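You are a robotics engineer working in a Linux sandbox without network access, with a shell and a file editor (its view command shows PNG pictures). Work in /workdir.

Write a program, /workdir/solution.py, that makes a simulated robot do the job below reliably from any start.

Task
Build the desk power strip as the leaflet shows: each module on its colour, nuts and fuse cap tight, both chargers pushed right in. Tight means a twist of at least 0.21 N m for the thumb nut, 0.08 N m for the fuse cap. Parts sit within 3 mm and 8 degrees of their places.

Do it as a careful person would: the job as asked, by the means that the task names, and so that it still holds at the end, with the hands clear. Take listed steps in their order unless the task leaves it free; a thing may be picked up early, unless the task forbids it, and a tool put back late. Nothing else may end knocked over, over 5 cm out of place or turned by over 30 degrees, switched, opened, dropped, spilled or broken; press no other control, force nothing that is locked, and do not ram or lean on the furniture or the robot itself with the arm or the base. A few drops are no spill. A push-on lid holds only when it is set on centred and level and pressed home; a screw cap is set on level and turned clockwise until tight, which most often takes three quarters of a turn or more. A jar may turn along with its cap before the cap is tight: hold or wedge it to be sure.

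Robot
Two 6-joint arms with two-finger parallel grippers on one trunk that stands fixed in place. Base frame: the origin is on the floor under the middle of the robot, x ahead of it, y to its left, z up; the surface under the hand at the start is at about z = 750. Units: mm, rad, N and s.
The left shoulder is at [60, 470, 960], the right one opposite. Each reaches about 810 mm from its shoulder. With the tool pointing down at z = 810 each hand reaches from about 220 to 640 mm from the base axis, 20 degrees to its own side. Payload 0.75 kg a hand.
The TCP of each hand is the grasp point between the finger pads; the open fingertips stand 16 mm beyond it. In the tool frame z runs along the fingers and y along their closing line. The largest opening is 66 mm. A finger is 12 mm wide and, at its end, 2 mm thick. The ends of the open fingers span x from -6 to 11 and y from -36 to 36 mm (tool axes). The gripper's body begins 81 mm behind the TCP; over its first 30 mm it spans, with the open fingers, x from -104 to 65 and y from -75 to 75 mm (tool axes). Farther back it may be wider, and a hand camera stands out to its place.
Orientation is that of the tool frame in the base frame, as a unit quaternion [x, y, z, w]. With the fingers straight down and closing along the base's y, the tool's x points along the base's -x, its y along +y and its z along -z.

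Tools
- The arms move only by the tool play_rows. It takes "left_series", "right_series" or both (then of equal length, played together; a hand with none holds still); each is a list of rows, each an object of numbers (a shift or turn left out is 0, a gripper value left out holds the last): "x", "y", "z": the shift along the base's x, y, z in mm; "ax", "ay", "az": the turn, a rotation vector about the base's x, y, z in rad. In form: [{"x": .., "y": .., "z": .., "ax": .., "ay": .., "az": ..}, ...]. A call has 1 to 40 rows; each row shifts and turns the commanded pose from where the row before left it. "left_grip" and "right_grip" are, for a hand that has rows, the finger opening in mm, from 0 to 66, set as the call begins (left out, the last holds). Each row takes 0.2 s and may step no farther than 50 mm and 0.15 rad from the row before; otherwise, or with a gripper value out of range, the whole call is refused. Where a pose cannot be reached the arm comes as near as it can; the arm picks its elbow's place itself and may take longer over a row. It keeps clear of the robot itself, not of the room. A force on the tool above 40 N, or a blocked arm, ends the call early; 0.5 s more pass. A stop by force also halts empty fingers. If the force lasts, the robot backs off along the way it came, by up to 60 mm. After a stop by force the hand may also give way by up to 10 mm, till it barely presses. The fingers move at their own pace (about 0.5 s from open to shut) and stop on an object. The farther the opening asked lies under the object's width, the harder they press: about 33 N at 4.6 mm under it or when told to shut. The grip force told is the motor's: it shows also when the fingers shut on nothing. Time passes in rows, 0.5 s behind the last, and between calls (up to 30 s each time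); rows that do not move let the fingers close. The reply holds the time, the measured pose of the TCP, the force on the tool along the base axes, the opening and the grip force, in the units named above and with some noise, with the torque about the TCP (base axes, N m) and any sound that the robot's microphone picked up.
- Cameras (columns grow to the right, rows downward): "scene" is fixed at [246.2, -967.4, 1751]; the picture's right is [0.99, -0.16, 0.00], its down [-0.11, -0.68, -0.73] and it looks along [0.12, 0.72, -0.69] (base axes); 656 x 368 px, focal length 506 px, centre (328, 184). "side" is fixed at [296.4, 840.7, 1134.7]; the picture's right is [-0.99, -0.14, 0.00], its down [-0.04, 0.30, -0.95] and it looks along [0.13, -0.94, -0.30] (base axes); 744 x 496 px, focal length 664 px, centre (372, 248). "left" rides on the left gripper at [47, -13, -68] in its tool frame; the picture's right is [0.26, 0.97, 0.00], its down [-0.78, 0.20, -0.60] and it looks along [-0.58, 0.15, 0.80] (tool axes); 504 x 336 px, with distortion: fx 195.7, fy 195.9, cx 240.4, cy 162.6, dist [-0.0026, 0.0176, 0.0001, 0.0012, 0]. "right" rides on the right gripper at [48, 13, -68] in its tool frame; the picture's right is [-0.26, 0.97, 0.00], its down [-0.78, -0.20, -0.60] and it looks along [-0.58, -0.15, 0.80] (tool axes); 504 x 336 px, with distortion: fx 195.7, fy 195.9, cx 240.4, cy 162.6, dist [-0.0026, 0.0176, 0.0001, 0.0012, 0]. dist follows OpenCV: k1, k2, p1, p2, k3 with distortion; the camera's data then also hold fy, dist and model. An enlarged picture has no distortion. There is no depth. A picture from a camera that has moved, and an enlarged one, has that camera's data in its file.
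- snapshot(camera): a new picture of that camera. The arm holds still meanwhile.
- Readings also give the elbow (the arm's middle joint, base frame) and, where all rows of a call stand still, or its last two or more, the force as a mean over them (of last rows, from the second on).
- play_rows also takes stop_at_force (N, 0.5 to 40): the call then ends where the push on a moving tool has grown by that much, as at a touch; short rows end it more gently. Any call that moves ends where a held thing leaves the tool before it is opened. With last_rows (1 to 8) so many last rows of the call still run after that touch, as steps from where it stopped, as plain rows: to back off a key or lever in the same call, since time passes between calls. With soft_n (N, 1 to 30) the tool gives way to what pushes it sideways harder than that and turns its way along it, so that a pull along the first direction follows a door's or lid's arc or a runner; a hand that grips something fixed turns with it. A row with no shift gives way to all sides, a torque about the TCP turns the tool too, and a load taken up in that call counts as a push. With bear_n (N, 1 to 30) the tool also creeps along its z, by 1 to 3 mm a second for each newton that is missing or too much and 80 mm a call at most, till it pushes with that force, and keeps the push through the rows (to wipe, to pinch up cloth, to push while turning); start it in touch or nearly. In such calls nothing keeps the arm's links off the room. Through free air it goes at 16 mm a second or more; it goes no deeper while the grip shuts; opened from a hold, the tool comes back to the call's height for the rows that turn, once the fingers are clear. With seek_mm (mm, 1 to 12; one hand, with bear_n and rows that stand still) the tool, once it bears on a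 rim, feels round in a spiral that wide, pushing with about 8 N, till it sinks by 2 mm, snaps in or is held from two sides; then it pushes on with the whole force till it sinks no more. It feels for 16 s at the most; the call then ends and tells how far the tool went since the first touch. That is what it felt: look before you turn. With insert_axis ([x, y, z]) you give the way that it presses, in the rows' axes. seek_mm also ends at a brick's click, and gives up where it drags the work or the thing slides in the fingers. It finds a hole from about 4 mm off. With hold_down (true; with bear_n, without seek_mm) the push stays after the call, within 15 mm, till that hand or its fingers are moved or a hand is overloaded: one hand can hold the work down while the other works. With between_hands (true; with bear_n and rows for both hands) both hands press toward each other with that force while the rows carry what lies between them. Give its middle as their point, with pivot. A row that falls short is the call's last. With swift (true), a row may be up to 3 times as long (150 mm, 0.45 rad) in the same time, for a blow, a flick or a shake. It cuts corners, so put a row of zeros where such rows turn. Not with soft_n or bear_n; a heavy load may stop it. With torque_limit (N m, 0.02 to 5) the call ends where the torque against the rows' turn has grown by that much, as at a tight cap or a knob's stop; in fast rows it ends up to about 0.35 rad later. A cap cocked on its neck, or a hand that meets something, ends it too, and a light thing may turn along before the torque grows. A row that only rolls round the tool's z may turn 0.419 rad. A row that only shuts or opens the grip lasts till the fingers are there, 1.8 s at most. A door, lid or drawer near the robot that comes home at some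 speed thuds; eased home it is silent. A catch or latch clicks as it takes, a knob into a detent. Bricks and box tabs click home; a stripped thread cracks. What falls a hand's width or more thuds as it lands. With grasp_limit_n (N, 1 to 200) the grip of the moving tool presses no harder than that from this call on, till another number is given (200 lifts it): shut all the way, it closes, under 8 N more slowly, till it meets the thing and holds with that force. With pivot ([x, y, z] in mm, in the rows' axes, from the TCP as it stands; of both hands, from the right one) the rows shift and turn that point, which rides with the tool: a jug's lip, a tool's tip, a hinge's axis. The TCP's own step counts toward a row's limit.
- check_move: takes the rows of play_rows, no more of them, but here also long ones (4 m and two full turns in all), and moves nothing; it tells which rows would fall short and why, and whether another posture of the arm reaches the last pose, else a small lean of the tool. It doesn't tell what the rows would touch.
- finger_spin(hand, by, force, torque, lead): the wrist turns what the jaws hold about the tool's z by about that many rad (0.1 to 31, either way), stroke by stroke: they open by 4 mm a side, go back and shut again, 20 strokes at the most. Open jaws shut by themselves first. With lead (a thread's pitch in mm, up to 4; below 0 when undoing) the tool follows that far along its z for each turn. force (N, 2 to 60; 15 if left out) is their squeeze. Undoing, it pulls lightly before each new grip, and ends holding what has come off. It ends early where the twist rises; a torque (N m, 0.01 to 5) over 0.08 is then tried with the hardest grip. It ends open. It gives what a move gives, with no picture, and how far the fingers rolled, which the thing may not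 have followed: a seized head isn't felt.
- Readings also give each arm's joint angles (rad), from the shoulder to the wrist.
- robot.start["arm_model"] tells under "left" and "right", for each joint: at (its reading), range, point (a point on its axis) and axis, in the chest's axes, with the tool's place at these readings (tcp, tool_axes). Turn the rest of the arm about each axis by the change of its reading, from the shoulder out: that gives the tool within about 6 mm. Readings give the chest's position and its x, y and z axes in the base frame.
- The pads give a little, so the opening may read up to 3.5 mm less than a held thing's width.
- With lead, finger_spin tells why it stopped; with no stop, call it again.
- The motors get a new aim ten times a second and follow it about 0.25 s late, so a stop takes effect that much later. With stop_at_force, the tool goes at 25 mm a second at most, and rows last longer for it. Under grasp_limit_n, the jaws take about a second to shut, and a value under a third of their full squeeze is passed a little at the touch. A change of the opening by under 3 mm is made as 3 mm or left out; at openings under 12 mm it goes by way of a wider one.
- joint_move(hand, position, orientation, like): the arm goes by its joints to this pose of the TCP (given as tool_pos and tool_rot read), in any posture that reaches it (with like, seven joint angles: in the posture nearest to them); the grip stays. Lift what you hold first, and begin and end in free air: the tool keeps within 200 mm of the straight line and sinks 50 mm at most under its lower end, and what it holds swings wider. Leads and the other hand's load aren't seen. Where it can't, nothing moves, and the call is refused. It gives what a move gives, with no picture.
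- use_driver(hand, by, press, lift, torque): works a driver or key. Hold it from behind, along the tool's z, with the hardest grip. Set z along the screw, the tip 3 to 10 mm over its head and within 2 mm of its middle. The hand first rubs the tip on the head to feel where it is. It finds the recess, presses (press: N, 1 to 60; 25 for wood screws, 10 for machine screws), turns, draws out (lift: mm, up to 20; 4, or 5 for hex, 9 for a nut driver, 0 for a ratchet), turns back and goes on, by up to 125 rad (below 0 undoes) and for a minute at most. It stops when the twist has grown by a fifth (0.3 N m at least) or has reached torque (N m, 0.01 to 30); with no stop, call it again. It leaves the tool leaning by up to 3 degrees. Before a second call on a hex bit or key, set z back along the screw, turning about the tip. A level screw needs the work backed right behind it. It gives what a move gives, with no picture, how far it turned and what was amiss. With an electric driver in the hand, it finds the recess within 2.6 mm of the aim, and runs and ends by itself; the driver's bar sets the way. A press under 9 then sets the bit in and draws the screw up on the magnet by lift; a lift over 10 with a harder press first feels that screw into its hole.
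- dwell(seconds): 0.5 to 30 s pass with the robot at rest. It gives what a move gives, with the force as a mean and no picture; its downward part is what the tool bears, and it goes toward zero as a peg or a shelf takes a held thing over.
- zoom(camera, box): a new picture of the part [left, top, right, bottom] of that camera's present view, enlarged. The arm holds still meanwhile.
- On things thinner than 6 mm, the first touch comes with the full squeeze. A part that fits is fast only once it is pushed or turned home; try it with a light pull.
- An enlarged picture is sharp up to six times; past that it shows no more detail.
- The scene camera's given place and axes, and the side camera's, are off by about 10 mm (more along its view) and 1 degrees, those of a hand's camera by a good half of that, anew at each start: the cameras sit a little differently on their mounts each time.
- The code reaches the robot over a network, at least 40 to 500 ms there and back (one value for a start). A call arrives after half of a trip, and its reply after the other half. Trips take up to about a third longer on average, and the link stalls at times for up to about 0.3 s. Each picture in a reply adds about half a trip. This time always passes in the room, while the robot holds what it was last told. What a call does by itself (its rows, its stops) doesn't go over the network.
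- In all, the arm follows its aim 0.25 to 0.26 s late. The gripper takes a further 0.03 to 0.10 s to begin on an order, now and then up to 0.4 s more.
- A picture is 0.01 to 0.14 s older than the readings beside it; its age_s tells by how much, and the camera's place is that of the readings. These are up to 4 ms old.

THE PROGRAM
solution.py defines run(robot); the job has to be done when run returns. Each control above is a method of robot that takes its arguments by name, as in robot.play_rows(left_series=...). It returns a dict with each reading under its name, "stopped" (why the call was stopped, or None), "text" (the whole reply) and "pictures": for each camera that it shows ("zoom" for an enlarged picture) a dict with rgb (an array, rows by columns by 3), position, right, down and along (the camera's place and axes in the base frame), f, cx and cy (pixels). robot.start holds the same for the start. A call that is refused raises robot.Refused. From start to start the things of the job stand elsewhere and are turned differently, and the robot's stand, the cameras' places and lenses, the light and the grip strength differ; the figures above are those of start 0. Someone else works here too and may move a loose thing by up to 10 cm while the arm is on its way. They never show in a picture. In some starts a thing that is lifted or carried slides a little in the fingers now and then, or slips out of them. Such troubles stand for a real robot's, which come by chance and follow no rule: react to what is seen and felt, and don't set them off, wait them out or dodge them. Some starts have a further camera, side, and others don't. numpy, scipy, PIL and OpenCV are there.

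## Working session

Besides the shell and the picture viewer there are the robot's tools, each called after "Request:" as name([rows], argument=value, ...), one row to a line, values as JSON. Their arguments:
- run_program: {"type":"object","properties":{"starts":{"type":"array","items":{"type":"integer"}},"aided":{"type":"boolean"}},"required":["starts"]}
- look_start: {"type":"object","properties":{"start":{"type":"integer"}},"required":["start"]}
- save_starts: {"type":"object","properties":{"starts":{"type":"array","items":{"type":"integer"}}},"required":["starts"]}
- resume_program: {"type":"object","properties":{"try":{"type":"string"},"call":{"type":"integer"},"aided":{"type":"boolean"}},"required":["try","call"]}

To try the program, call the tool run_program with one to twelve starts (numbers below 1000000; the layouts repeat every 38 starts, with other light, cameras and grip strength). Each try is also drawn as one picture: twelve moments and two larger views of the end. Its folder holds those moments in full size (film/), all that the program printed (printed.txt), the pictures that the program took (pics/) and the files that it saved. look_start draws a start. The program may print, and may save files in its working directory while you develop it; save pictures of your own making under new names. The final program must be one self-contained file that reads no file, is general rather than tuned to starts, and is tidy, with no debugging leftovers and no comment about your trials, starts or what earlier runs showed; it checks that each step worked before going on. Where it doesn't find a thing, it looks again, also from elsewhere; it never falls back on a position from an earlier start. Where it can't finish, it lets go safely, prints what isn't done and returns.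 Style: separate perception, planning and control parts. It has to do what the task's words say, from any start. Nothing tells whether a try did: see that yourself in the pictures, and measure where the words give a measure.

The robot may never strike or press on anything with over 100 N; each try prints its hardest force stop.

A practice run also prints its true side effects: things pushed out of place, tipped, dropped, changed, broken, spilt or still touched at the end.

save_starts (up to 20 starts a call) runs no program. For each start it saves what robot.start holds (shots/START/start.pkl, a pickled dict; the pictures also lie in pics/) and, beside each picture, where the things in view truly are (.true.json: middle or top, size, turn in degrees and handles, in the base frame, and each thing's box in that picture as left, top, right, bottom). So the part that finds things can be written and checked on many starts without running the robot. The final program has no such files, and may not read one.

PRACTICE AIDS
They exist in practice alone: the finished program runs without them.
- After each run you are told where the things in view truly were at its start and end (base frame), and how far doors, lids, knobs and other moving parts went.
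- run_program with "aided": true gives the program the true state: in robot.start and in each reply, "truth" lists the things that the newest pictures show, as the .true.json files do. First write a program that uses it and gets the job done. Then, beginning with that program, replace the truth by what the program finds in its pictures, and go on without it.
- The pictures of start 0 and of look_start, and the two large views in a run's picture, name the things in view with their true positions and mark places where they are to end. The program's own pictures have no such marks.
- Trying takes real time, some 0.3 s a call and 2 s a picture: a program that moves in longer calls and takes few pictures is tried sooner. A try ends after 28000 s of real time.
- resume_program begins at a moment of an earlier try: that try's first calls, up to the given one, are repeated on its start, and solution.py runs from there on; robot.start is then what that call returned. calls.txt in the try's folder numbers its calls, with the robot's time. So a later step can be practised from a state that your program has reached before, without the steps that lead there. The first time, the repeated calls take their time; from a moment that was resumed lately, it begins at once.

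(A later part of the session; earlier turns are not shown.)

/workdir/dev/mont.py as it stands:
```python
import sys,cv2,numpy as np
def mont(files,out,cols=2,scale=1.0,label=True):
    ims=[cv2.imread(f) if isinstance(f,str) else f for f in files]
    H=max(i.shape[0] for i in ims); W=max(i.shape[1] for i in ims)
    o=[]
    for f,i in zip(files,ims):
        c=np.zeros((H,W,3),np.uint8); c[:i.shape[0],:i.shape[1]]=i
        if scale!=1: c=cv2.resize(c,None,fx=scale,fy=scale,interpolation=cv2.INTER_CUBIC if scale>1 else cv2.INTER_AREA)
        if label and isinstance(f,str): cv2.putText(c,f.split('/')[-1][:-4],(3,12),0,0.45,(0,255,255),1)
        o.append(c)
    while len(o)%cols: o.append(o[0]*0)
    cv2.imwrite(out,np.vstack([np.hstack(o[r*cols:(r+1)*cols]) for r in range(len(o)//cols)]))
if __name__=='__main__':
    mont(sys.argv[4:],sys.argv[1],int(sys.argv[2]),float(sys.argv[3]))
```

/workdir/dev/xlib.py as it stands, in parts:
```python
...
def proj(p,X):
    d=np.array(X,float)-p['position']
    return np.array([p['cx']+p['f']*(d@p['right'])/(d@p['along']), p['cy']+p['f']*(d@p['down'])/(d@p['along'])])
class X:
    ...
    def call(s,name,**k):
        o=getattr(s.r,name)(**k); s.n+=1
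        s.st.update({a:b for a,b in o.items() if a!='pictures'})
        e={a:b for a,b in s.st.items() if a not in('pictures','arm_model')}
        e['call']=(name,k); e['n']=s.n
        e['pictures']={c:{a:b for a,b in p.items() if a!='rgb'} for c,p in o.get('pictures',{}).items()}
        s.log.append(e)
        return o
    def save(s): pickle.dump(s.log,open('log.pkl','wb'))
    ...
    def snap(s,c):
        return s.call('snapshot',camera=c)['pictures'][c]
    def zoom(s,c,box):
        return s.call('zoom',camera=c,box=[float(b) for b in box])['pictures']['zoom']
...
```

View /workdir/dev/m.png

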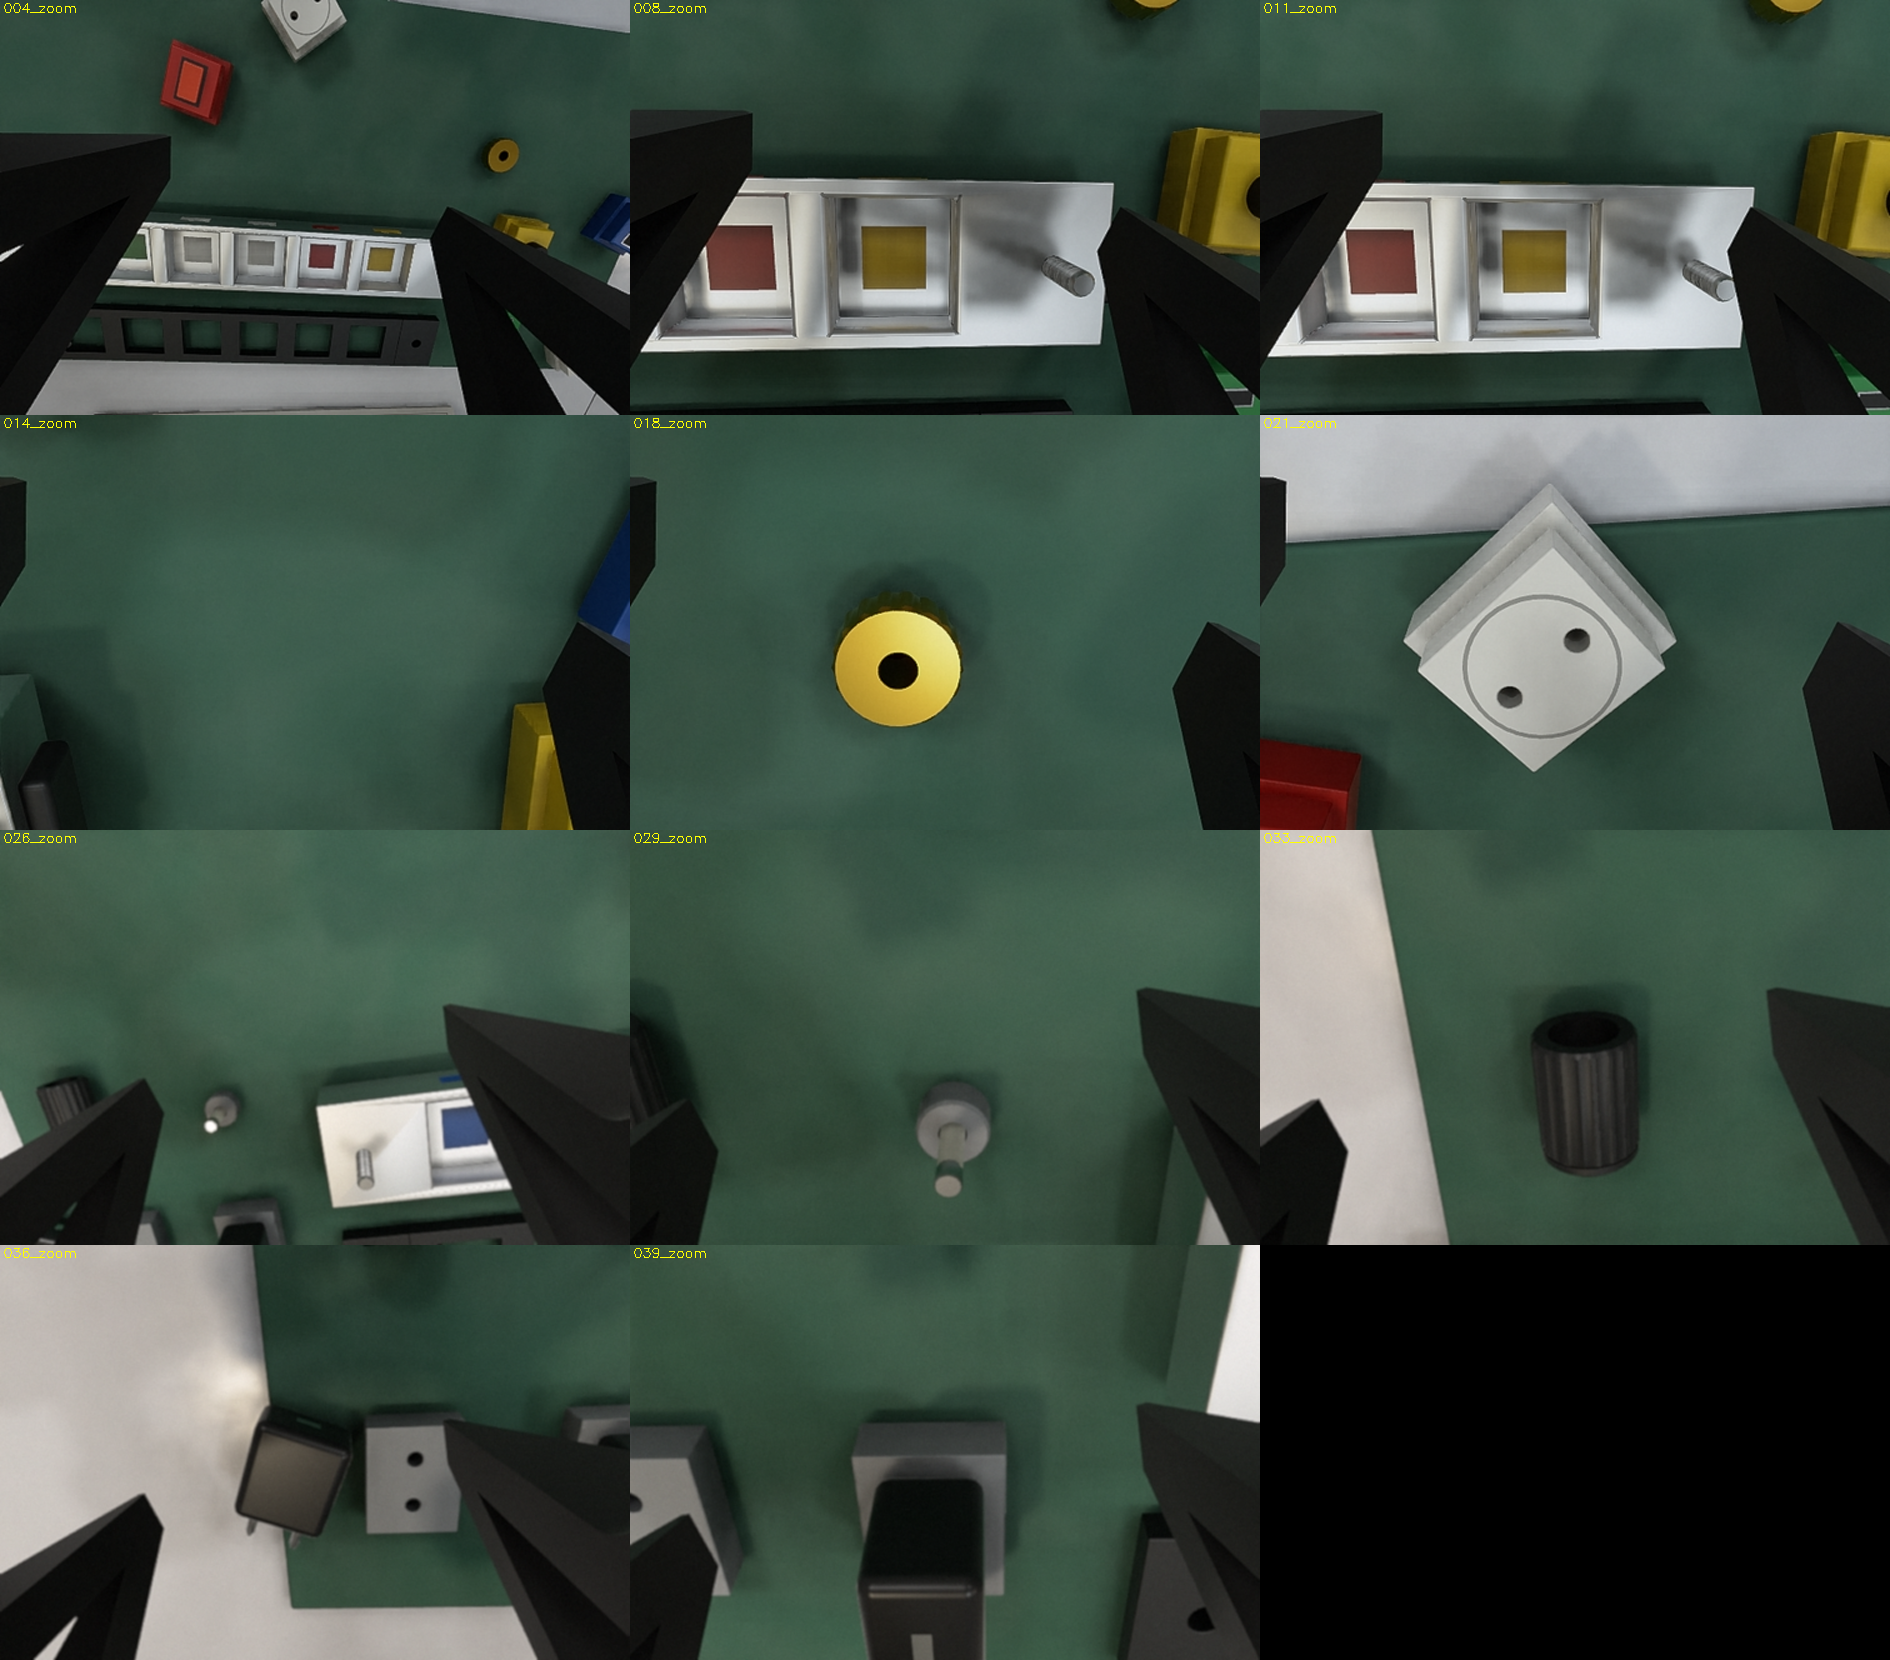

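View /workdir/dev/m2.png

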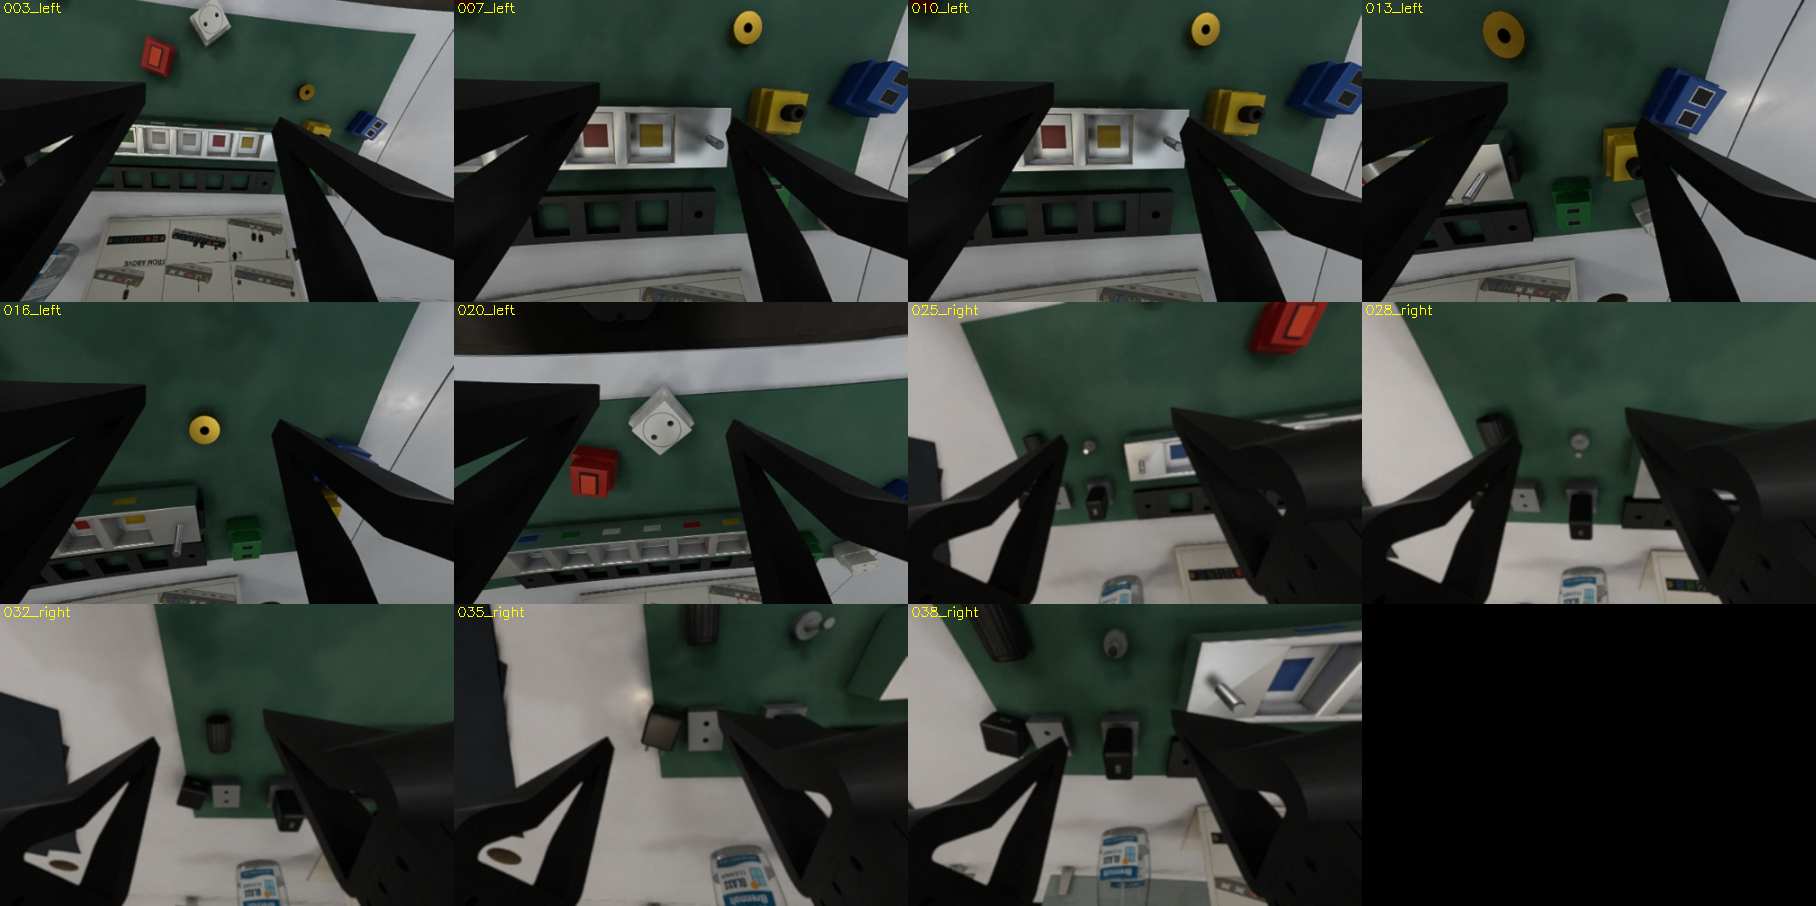

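```bash
cd /workdir; cat > dev/e2.py <<'E'
def run(robot):
    x=X(robot)
    x.call('play_rows',left_series=[{'y':40,'z':10,'x':-10}]*6,right_series=[{'y':-45,'z':10,'x':-10}]*8)
    P=robot.start['pictures']
    for c in ('side','scene'):
        p=P[c]; Hh,W=p['rgb'].shape[:2]
        x.snap(c)
        for t in x.truth:
            pts=[np.array(t['centre'])]
            if t['name'] in('strip housing',): pts=[pts[0]+[0,d,0] for d in(-170,-60,60,170)]
            if t['name'] in('cover frame',): pts=[pts[0]+[0,d,0] for d in(-170,170)]
            if t['name'] in('green parts board','leaflet'): continue
            for q in pts:
                u,v=proj(p,q); w,h=W/12,Hh/12
                u=np.clip(u,w,W-w); v=np.clip(v,h,Hh-h)
                x.zoom(c,[u-w,v-h,u+w,v+h]); print(x.n,c,t['name'])
    x.save()
E
cat dev/xlib.py dev/e2.py > solution.py; python3 -c "
import pickle,numpy as np
from scipy.spatial.transform import Rotation as Ro
for s in range(38):
    st=pickle.load(open(f'shots/{s}/start.pkl','rb')); P=st['pictures']
    o=[]
    for h in('left','right'):
        R=Ro.from_quat(st[h+'_tool_rot']).as_matrix(); p=P[h]
        o+=[np.round(R.T@(p['position']-st[h+'_tool_pos']),1),np.round(R.T@p['along'],2),p['f'],p['rgb'].shape[:2]]
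    if s<8: print(s,*o)
    print(s,P['scene']['position'],P['scene']['f'],P['scene']['rgb'].shape[:2],P['side']['position'],P['side']['f'],P['side']['rgb'].shape[:2],st['left_tool_pos'],st['right_tool_pos'])
"
```

```text
0 [ 47.8 -13.5 -68.2] [-0.58  0.15  0.8 ] 195.7 (336, 504) [ 47.5  12.9 -68. ] [-0.58 -0.15  0.8 ] 195.7 (336, 504)
0 [ 246.2 -967.4 1751. ] 505.5 (368, 656) [ 296.4  840.7 1134.7] 664.4 (496, 744) [354.8, 220.9, 1029.5] [282.6, -55.8, 1045.5]
1 [ 47.1 -12.7 -68.1] [-0.58  0.15  0.8 ] 195.7 (336, 504) [ 47.4  12.6 -67.9] [-0.58 -0.15  0.8 ] 195.7 (336, 504)
1 [ -28.4 -447.  1970.8] 505.5 (368, 656) [   25.3 -1009.7  1385.3] 681.4 (496, 744) [311.5, 279.5, 1094.4] [351.7, -23.8, 1014.8]
2 [ 46.6 -12.9 -68.1] [-0.58  0.15  0.8 ] 195.7 (336, 504) [ 47.5  12.5 -67.9] [-0.58 -0.15  0.8 ] 195.7 (336, 504)
2 [ 362.8 -849.7 1411.9] 394.4 (368, 656) [  77.6  700.4 1112.6] 674.6 (496, 744) [381.9, 166.3, 975.7] [316.7, -154.2, 1056.5]
3 [ 46.7 -12.5 -68. ] [-0.58  0.15  0.8 ] 195.7 (336, 504) [ 47.5  12.4 -67.8] [-0.58 -0.15  0.8 ] 195.7 (336, 504)
3 [ -74.6 -863.8 1842.5] 505.5 (368, 656) [  -7.2 1160.6 1144.5] 681.4 (496, 744) [313.6, 162.3, 1059.6] [384.0, -161.8, 976.3]
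4 [ 47.7 -13.5 -67.9] [-0.58  0.16  0.8 ] 195.7 (336, 504) [ 47.8  12.7 -68. ] [-0.58 -0.15  0.8 ] 195.7 (336, 504)
4 [  54.8 -500.2 1658.5] 398.6 (368, 656) [ 194.9 -885.5 1147. ] 643.8 (496, 744) [293.5, 197.5, 1102.5] [339.1, -96.3, 1037.0]
5 [ 47.8 -12.9 -67.9] [-0.58  0.15  0.8 ] 195.7 (336, 504) [ 47.4  13.  -68.1] [-0.58 -0.16  0.8 ] 195.7 (336, 504)
5 [-550.7 -748.1 2213.7] 505.5 (368, 656) [ 115.4  797.3 1153.9] 681.4 (496, 744) [329.9, 123.7, 998.7] [326.9, -132.0, 1020.8]
6 [ 47.8 -13.1 -68. ] [-0.58  0.15  0.8 ] 195.7 (336, 504) [ 47.9  12.8 -67.9] [-0.58 -0.15  0.8 ] 195.7 (336, 504)
6 [  52.8 -681.8 1703.4] 348.0 (368, 656) [  53.   907.7 1175.8] 681.4 (496, 744) [356.8, 417.4, 1003.0] [394.1, -605.9, 964.7]
7 [ 46.9 -12.4 -68.1] [-0.58  0.15  0.8 ] 195.7 (336, 504) [ 47.4  12.4 -67.6] [-0.58 -0.15  0.8 ] 195.7 (336, 504)
7 [ 612.9 -647.8 1416.7] 376.6 (368, 656) [ 166.5  903.5 1088. ] 681.4 (496, 744) [341.0, 241.3, 1023.4] [346.8, -63.2, 997.4]
8 [1129.1  668.6 1712.1] 505.5 (368, 656) [ 234.1  886.4 1153.9] 638.2 (496, 744) [335.3, 250.4, 1090.7] [339.1, -92.7, 976.0]
9 [  -70.2 -1102.6  1576.6] 505.5 (368, 656) [  24.  1050.9 1302.5] 681.4 (496, 744) [267.1, 111.0, 1084.8] [312.6, -164.6, 1078.7]
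10 [  277.5 -1006.1  1575. ] 505.5 (368, 656) [ 208.7 1295.5 1310.3] 681.4 (496, 744) [334.0, 305.2, 1051.8] [350.9, -32.2, 1000.6]
11 [ -37.2 -540.5 1899.3] 505.5 (368, 656) [ 134.3  877.9 1080.4] 681.4 (496, 744) [398.6, 284.7, 1049.4] [350.3, -36.3, 996.7]
12 [ 836.8  537.5 1499.6] 450.3 (368, 656) [  74.  -700.2 1298.5] 605.2 (496, 744) [395.2, 421.5, 1024.3] [287.0, -32.8, 1060.1]
13 [ 210.1  798.9 1938.6] 505.5 (368, 656) [ 236.6  872.6 1282.8] 681.4 (496, 744) [404.3, 306.9, 1008.1] [346.9, -57.6, 974.9]
14 [ 255.2  740.2 1479. ] 454.4 (368, 656) [ -127.  -1391.5  1559.1] 681.4 (496, 744) [295.5, 194.8, 1102.5] [351.2, -27.2, 974.3]
15 [ 221.9 -707.7 1438.8] 387.6 (368, 656) [  188.5 -1566.7  1359. ] 681.4 (496, 744) [295.7, 194.1, 1098.3] [349.9, -41.2, 974.6]
16 [ 289.8 1138.3 1555.9] 505.5 (368, 656) [   52.8 -1024.5  1134.4] 681.4 (496, 744) [349.9, 347.1, 1060.8] [349.4, -45.7, 1010.1]
17 [ 800.9 -678.2 1390.8] 403.0 (368, 656) [ -289.2 -1487.3  1511.2] 681.4 (496, 744) [303.8, 181.0, 1070.1] [336.2, -103.1, 975.8]
18 [ 189.2 -763.3 1441.7] 401.4 (368, 656) [ 349.9  747.7 1186.6] 615.2 (496, 744) [321.7, 146.3, 1055.8] [261.2, -123.4, 1091.1]
19 [ 374.3  764.6 1390.8] 432.9 (368, 656) [ 101.6 1581.8 1230.5] 681.4 (496, 744) [360.2, 211.6, 1056.6] [350.2, -33.9, 974.4]
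20 [-701.4 -988.9 1800.4] 505.5 (368, 656) [  90.5  897.5 1094. ] 681.4 (496, 744) [368.0, 276.8, 999.0] [352.0, -18.1, 1004.7]
21 [ -572.6 -1066.2  1926.6] 505.5 (368, 656) [ -58.4 1071.6 1464. ] 681.4 (496, 744) [305.3, 179.2, 1106.9] [343.6, -79.1, 1010.4]
22 [ -444.7 -1030.8  1966.6] 505.5 (368, 656) [  -73.9 -1110.7  1359.6] 681.4 (496, 744) [401.3, 259.2, 1046.6] [341.9, -85.4, 1006.2]
23 [ 827.8  646.1 1540.2] 459.5 (368, 656) [ 259.3  915.2 1242.8] 681.4 (496, 744) [440.7, 382.9, 1029.7] [348.3, -52.7, 1016.6]
24 [ 182.2  839.5 1401.9] 505.5 (368, 656) [ 216.3 -854.2 1081.2] 681.4 (496, 744) [394.7, 325.8, 1052.5] [347.3, -58.7, 1033.4]
25 [  96.6 -616.3 2080. ] 505.5 (368, 656) [   4.3 1034.3 1294.2] 681.4 (496, 744) [310.2, 733.1, 1054.9] [383.8, -161.6, 976.3]
26 [ 138.9 1132.6 1570.1] 505.5 (368, 656) [  59.5 -770.9 1178.8] 681.4 (496, 744) [332.1, 254.3, 1098.0] [350.4, -30.9, 974.7]
27 [  -61.3 -1062.6  2240.2] 505.5 (368, 656) [ 255.2  745.  1087.4] 651.8 (496, 744) [336.7, 104.1, 1030.6] [416.1, -199.3, 976.4]
28 [  89.8 -860.4 1371.9] 439.9 (368, 656) [  15.1  980.5 1450.6] 681.4 (496, 744) [329.0, 128.6, 1014.4] [258.6, -129.2, 1098.6]
29 [ 613.  -714.6 1371.4] 415.4 (368, 656) [    8.  -1104.8  1382.4] 681.4 (496, 744) [369.6, 285.9, 1032.1] [345.4, -68.2, 1009.6]
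30 [   55.  -1008.9  2193.2] 505.5 (368, 656) [ 305.6 -846.8 1159. ] 584.9 (496, 744) [428.4, 374.0, 1041.8] [347.8, -57.6, 975.2]
31 [-231.2 -619.9 1818.4] 505.5 (368, 656) [  67.4  866.1 1248.9] 681.4 (496, 744) [297.7, 379.2, 1031.9] [351.9, -0.9, 973.5]
32 [ 125.9 -983.1 1755.4] 505.5 (368, 656) [ 204.5 -931.1 1142.5] 680.3 (496, 744) [330.9, 121.9, 1037.0] [273.2, -93.0, 1064.1]
33 [ 805.   608.7 1485.9] 441.6 (368, 656) [ 146.7 -847.2 1257.6] 650.9 (496, 744) [369.2, 193.1, 1011.3] [333.2, -114.8, 1018.1]
34 [ 259.9 -641.5 1679.6] 345.8 (368, 656) [-231.   490.6 1237.9] 681.4 (496, 744) [325.4, 137.3, 1052.9] [306.7, -175.5, 1100.9]
35 [ 175.9  718.  1503.9] 459.0 (368, 656) [  154.2 -1077.7  1391.2] 681.4 (496, 744) [297.4, 192.3, 1102.8] [349.8, -37.6, 974.7]
36 [ 111.7 -632.3 1709.3] 357.7 (368, 656) [ -198.7 -1213.5  1301.5] 681.4 (496, 744) [395.7, 269.5, 1054.3] [382.2, -631.8, 965.1]
37 [ 337.9  587.4 1575.1] 438.7 (368, 656) [  97.1 1136.7 1207.9] 681.4 (496, 744) [290.2, 203.2, 1101.7] [339.0, -95.7, 1019.7]
```

Request:
run_program(starts=[0,8], aided=true)

```text
start 0: the program crashed; ended at 0 s after 1 calls; force stops 0; side effects: none; picture: runs/006_start0/film.png
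truly, at the start (base frame, mm): strip housing middle [494.0, -28.0, 788.0], turned -91.0 degrees; fuse module middle [417.0, 320.0, 780.0], turned -107.0 degrees; switch module middle [331.0, -112.0, 774.0], turned 119.0 degrees; socket module middle [604.0, 346.0, 773.0], turned -97.0 degrees; socket module middle [321.0, 108.0, 773.0], turned 169.0 degrees; charging module middle [539.0, 236.0, 773.0], turned -177.0 degrees; network module middle [526.0, 338.0, 773.0], turned -114.0 degrees; cover frame middle [589.0, -33.0, 762.0], turned -91.0 degrees; fuse middle [465.0, -301.0, 772.0], turned -91.0 degrees; thumb nut middle [366.0, 208.0, 764.0], turned 77.0 degrees; phone charger middle [550.0, -302.0, 785.0], turned -91.0 degrees; thumb nut middle [394.0, -150.0, 764.0], turned 79.0 degrees; phone charger middle [549.0, -377.0, 785.0], turned -91.0 degrees; fuse cap middle [440.0, -409.0, 769.0], turned -70.0 degrees; green parts board middle [459.0, -31.0, 761.0], turned -91.0 degrees
truly, at the end (base frame, mm): strip housing middle [494.0, -28.0, 788.0], turned -91.0 degrees; fuse module middle [417.0, 320.0, 780.0], turned -107.0 degrees; switch module middle [331.0, -112.0, 774.0], turned 119.0 degrees; socket module middle [604.0, 346.0, 773.0], turned -97.0 degrees; socket module middle [321.0, 108.0, 773.0], turned 169.0 degrees; charging module middle [539.0, 236.0, 773.0], turned -177.0 degrees; network module middle [526.0, 338.0, 773.0], turned -114.0 degrees; cover frame middle [589.0, -33.0, 762.0], turned -91.0 degrees; fuse middle [465.0, -301.0, 772.0], turned -91.0 degrees; thumb nut middle [366.0, 208.0, 764.0], turned 77.0 degrees; phone charger middle [550.0, -302.0, 785.0], turned -91.0 degrees; thumb nut middle [394.0, -150.0,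 764.0], turned 79.0 degrees; phone charger middle [549.0, -377.0, 785.0], turned -91.0 degrees; fuse cap middle [440.0, -409.0, 769.0], turned -70.0 degrees; green parts board middle [459.0, -31.0, 761.0], turned -91.0 degrees
Traceback (most recent call last):
  File "solution.py", line 43, in run
    x.call('play_rows',left_series=[{'y':40,'z':10,'x':-10}]*6,right_series=[{'y':-45,'z':10,'x':-10}]*8)
    ~~~~~~^^^^^^^^^^^^^^^^^^^^^^^^^^^^^^^^^^^^^^^^^^^^^^^^^^^^^^^^^^^^^^^^^^^^^^^^^^^^^^^^^^^^^^^^^^^^^^^
  File "solution.py", line 14, in call
    o=getattr(s.r,name)(**k); s.n+=1
Refused: give rows for one hand, or as many for the one as for the other

start 8: the program crashed; ended at 0 s after 1 calls; force stops 0; side effects: none; picture: runs/006_start8/film.png
truly, at the start (base frame, mm): strip housing middle [492.0, 21.0, 788.0], turned -90.0 degrees; fuse module middle [442.0, 305.0, 780.0], turned 154.0 degrees; switch module middle [379.0, 8.0, 774.0], turned 3.0 degrees; socket module middle [605.0, 377.0, 773.0], turned 23.0 degrees; socket module middle [370.0, 141.0, 773.0], turned 148.0 degrees; charging module middle [594.0, 277.0, 773.0], turned -132.0 degrees; network module middle [404.0, 398.0, 773.0], turned 12.0 degrees; cover frame middle [587.0, 18.0, 762.0], turned -90.0 degrees; fuse middle [468.0, -252.0, 772.0], turned -90.0 degrees; thumb nut middle [315.0, 207.0, 764.0], turned 57.0 degrees; phone charger middle [553.0, -252.0, 785.0], turned -90.0 degrees; thumb nut middle [316.0, -107.0, 764.0], turned -154.0 degrees; phone charger middle [553.0, -327.0, 785.0], turned -90.0 degrees; fuse cap middle [440.0, -352.0, 769.0], turned 117.0 degrees; green parts board middle [457.0, 18.0, 761.0], turned -90.0 degrees
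truly, at the end (base frame, mm): strip housing middle [492.0, 21.0, 788.0], turned -90.0 degrees; fuse module middle [442.0, 305.0, 780.0], turned 154.0 degrees; switch module middle [379.0, 8.0, 774.0], turned 3.0 degrees; socket module middle [605.0, 377.0, 773.0], turned 23.0 degrees; socket module middle [370.0, 141.0, 773.0], turned 148.0 degrees; charging module middle [594.0, 277.0, 773.0], turned -132.0 degrees; network module middle [404.0, 398.0, 773.0], turned 12.0 degrees; cover frame middle [587.0, 18.0, 762.0], turned -90.0 degrees; fuse middle [468.0, -252.0, 772.0], turned -90.0 degrees; thumb nut middle [315.0, 207.0, 764.0], turned 57.0 degrees; phone charger middle [553.0, -252.0, 785.0], turned -90.0 degrees; thumb nut middle [316.0, -107.0, 764.0], turned -154.0 degrees; phone charger middle [553.0, -327.0, 785.0], turned -90.0 degrees; fuse cap middle [440.0, -352.0, 769.0], turned 117.0 degrees; green parts board middle [457.0, 18.0, 761.0], turned -90.0 degrees
Traceback (most recent call last):
  File "solution.py", line 43, in run
    x.call('play_rows',left_series=[{'y':40,'z':10,'x':-10}]*6,right_series=[{'y':-45,'z':10,'x':-10}]*8)
    ~~~~~~^^^^^^^^^^^^^^^^^^^^^^^^^^^^^^^^^^^^^^^^^^^^^^^^^^^^^^^^^^^^^^^^^^^^^^^^^^^^^^^^^^^^^^^^^^^^^^^
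  File "solution.py", line 14, in call
    o=getattr(s.r,name)(**k); s.n+=1
Refused: give rows for one hand, or as many for the one as for the other
```

```bash
cd /workdir; sed -i "s/\]\*6,right/]*7,right/; s/'x':-10}\]\*8/'x':-10}]*7/; s/; print(x.n,c,t\['name'\])//" dev/e2.py; cat dev/xlib.py dev/e2.py > solution.py
```

```text
(no output)
```

Request:
run_program(starts=[0,18], aided=true)

```text
start 0: the program ran to its end; ended at 28 s after 39 calls; force stops 0; side effects: none; picture: runs/007_start0/film.png
truly, at the start (base frame, mm): strip housing middle [494.0, -28.0, 788.0], turned -91.0 degrees; fuse module middle [417.0, 320.0, 780.0], turned -107.0 degrees; switch module middle [331.0, -112.0, 774.0], turned 119.0 degrees; socket module middle [604.0, 346.0, 773.0], turned -97.0 degrees; socket module middle [321.0, 108.0, 773.0], turned 169.0 degrees; charging module middle [539.0, 236.0, 773.0], turned -177.0 degrees; network module middle [526.0, 338.0, 773.0], turned -114.0 degrees; cover frame middle [589.0, -33.0, 762.0], turned -91.0 degrees; fuse middle [465.0, -301.0, 772.0], turned -91.0 degrees; thumb nut middle [366.0, 208.0, 764.0], turned 77.0 degrees; phone charger middle [550.0, -302.0, 785.0], turned -91.0 degrees; thumb nut middle [394.0, -150.0, 764.0], turned 79.0 degrees; phone charger middle [549.0, -377.0, 785.0], turned -91.0 degrees; fuse cap middle [440.0, -409.0, 769.0], turned -70.0 degrees; green parts board middle [459.0, -31.0, 761.0], turned -91.0 degrees
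truly, at the end (base frame, mm): strip housing middle [494.0, -28.0, 788.0], turned -91.0 degrees; fuse module middle [417.0, 320.0, 780.0], turned -107.0 degrees; switch module middle [331.0, -112.0, 774.0], turned 119.0 degrees; socket module middle [604.0, 346.0, 773.0], turned -97.0 degrees; socket module middle [321.0, 108.0, 773.0], turned 169.0 degrees; charging module middle [539.0, 236.0, 773.0], turned -177.0 degrees; network module middle [526.0, 338.0, 773.0], turned -114.0 degrees; cover frame middle [589.0, -33.0, 762.0], turned -91.0 degrees; fuse middle [465.0, -301.0, 772.0], turned -91.0 degrees; thumb nut middle [366.0, 208.0, 764.0], turned 77.0 degrees; phone charger middle [550.0, -302.0, 785.0], turned -91.0 degrees; thumb nut middle [394.0, -150.0, 764.0], turned 79.0 degrees; phone charger middle [549.0, -377.0, 785.0], turned -91.0 degrees; fuse cap middle [440.0, -409.0, 769.0], turned -70.0 degrees

start 18: the program ran to its end; ended at 25 s after 39 calls; force stops 0; side effects: none; picture: runs/007_start18/film.png
truly, at the start (base frame, mm): strip housing middle [482.0, -106.0, 788.0], turned -90.0 degrees; fuse module middle [455.0, 161.0, 780.0], turned -94.0 degrees; switch module middle [403.0, -145.0, 774.0], turned 7.0 degrees; socket module middle [546.0, 268.0, 773.0], turned 158.0 degrees; socket module middle [344.0, -55.0, 773.0], turned 180.0 degrees; charging module middle [532.0, 174.0, 773.0], turned 107.0 degrees; network module middle [454.0, 241.0, 773.0], turned -86.0 degrees; cover frame middle [577.0, -108.0, 762.0], turned -90.0 degrees; fuse middle [459.0, -379.0, 772.0], turned -90.0 degrees; thumb nut middle [348.0, 80.0, 764.0], turned -49.0 degrees; phone charger middle [544.0, -379.0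, 785.0], turned -90.0 degrees; thumb nut middle [353.0, -285.0, 764.0], turned -172.0 degrees; phone charger middle [544.0, -454.0, 785.0], turned -90.0 degrees; fuse cap middle [436.0, -440.0, 769.0], turned -148.0 degrees; green parts board middle [447.0, -109.0, 761.0], turned -90.0 degrees
truly, at the end (base frame, mm): strip housing middle [482.0, -106.0, 788.0], turned -90.0 degrees; fuse module middle [455.0, 161.0, 780.0], turned -94.0 degrees; switch module middle [403.0, -145.0, 774.0], turned 7.0 degrees; socket module middle [546.0, 268.0, 773.0], turned 158.0 degrees; socket module middle [344.0, -55.0, 773.0], turned 180.0 degrees; charging module middle [532.0, 174.0, 773.0], turned 107.0 degrees; network module middle [454.0, 241.0, 773.0], turned -86.0 degrees; cover frame middle [577.0, -108.0, 762.0], turned -90.0 degrees; fuse middle [459.0, -379.0, 772.0], turned -90.0 degrees; thumb nut middle [348.0, 80.0, 764.0], turned -49.0 degrees; phone charger middle [544.0, -379.0, 785.0], turned -90.0 degrees; thumb nut middle [353.0, -285.0, 764.0], turned -172.0 degrees; phone charger middle [544.0, -454.0, 785.0], turned -90.0 degrees; fuse cap middle [436.0, -440.0, 769.0], turned -148.0 degrees
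```

```bash
cd /workdir; ls -l --time-style=full-iso runs/007*/{log.pkl,solution.py}; python3 dev/mont.py dev/m.png 4 0.66 $(ls runs/007_start0/pics/*zoom*.png | head -18)
```

```text
-rw-r--r-- 1 agent agent 103093 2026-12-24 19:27:19.347029281 +0000 runs/007_start0/log.pkl
-rw-r--r-- 1 agent agent   2693 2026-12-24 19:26:41.482554690 +0000 runs/007_start0/solution.py
-rw-r--r-- 1 agent agent 103078 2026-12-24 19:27:20.669848539 +0000 runs/007_start18/log.pkl
-rw-r--r-- 1 agent agent   2693 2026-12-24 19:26:44.602109106 +0000 runs/007_start18/solution.py
```

View /workdir/dev/m.png

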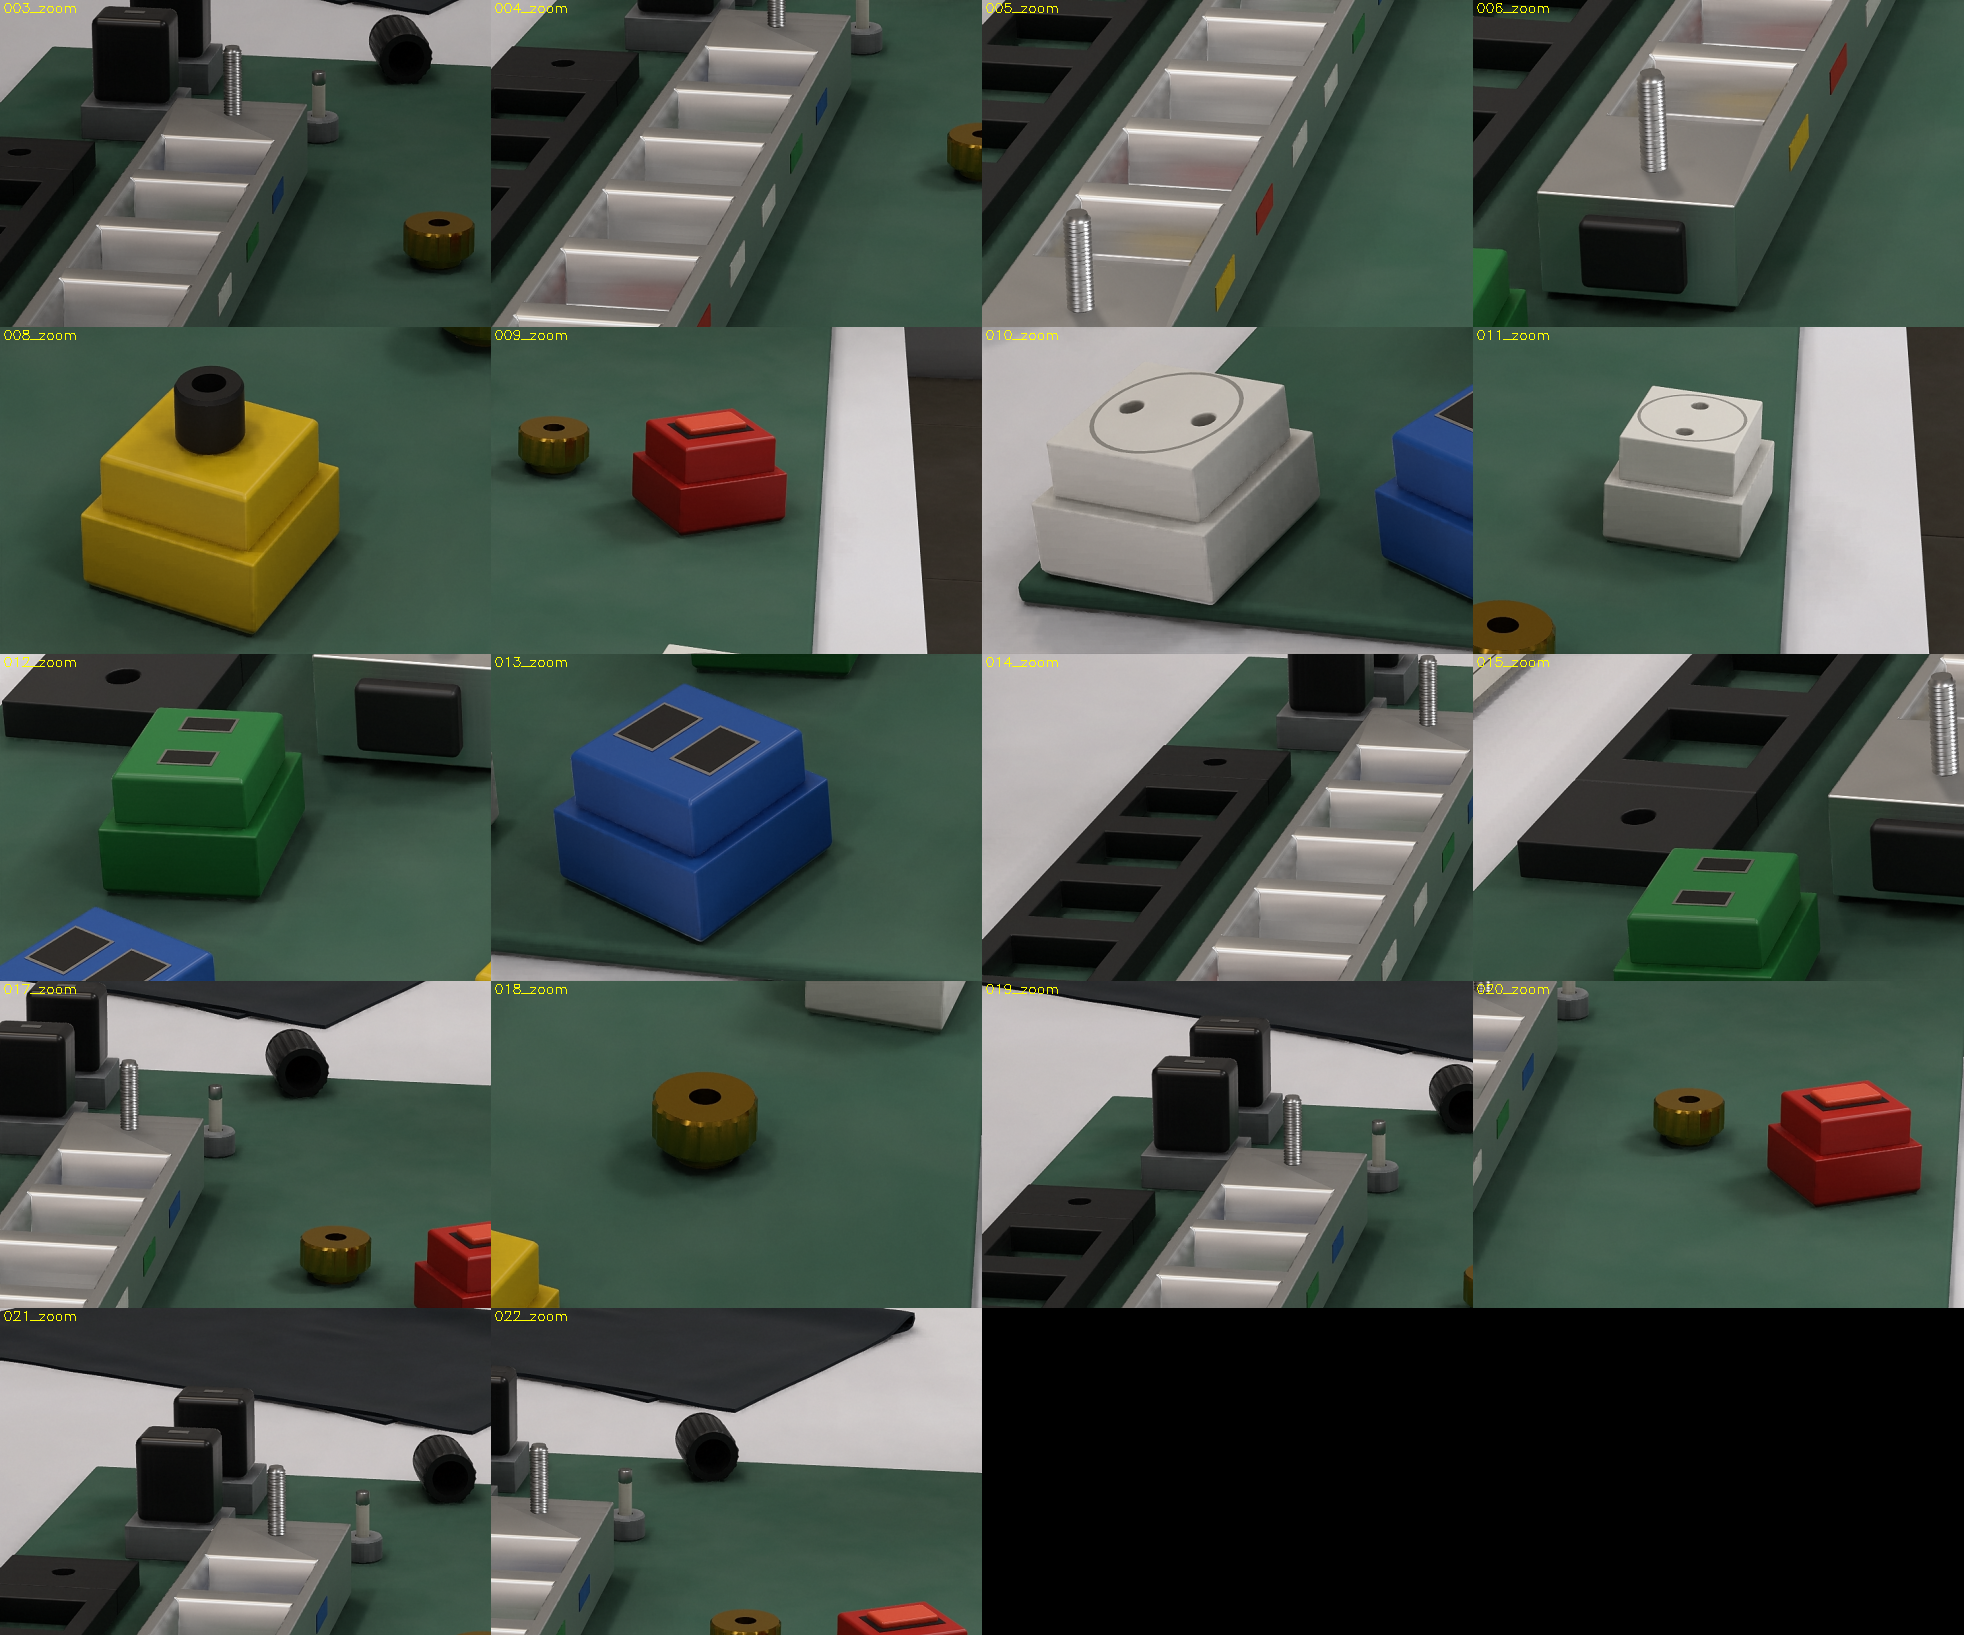

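```bash
cd /workdir; python3 dev/mont.py dev/m.png 3 1 $(ls runs/007_start18/pics/*zoom*.png | tail -18 | sed -n '1p;2p;4p;5p;6p;8p;9p;10p;11p;12p;13p;18p')
```

```text
(no output)
```

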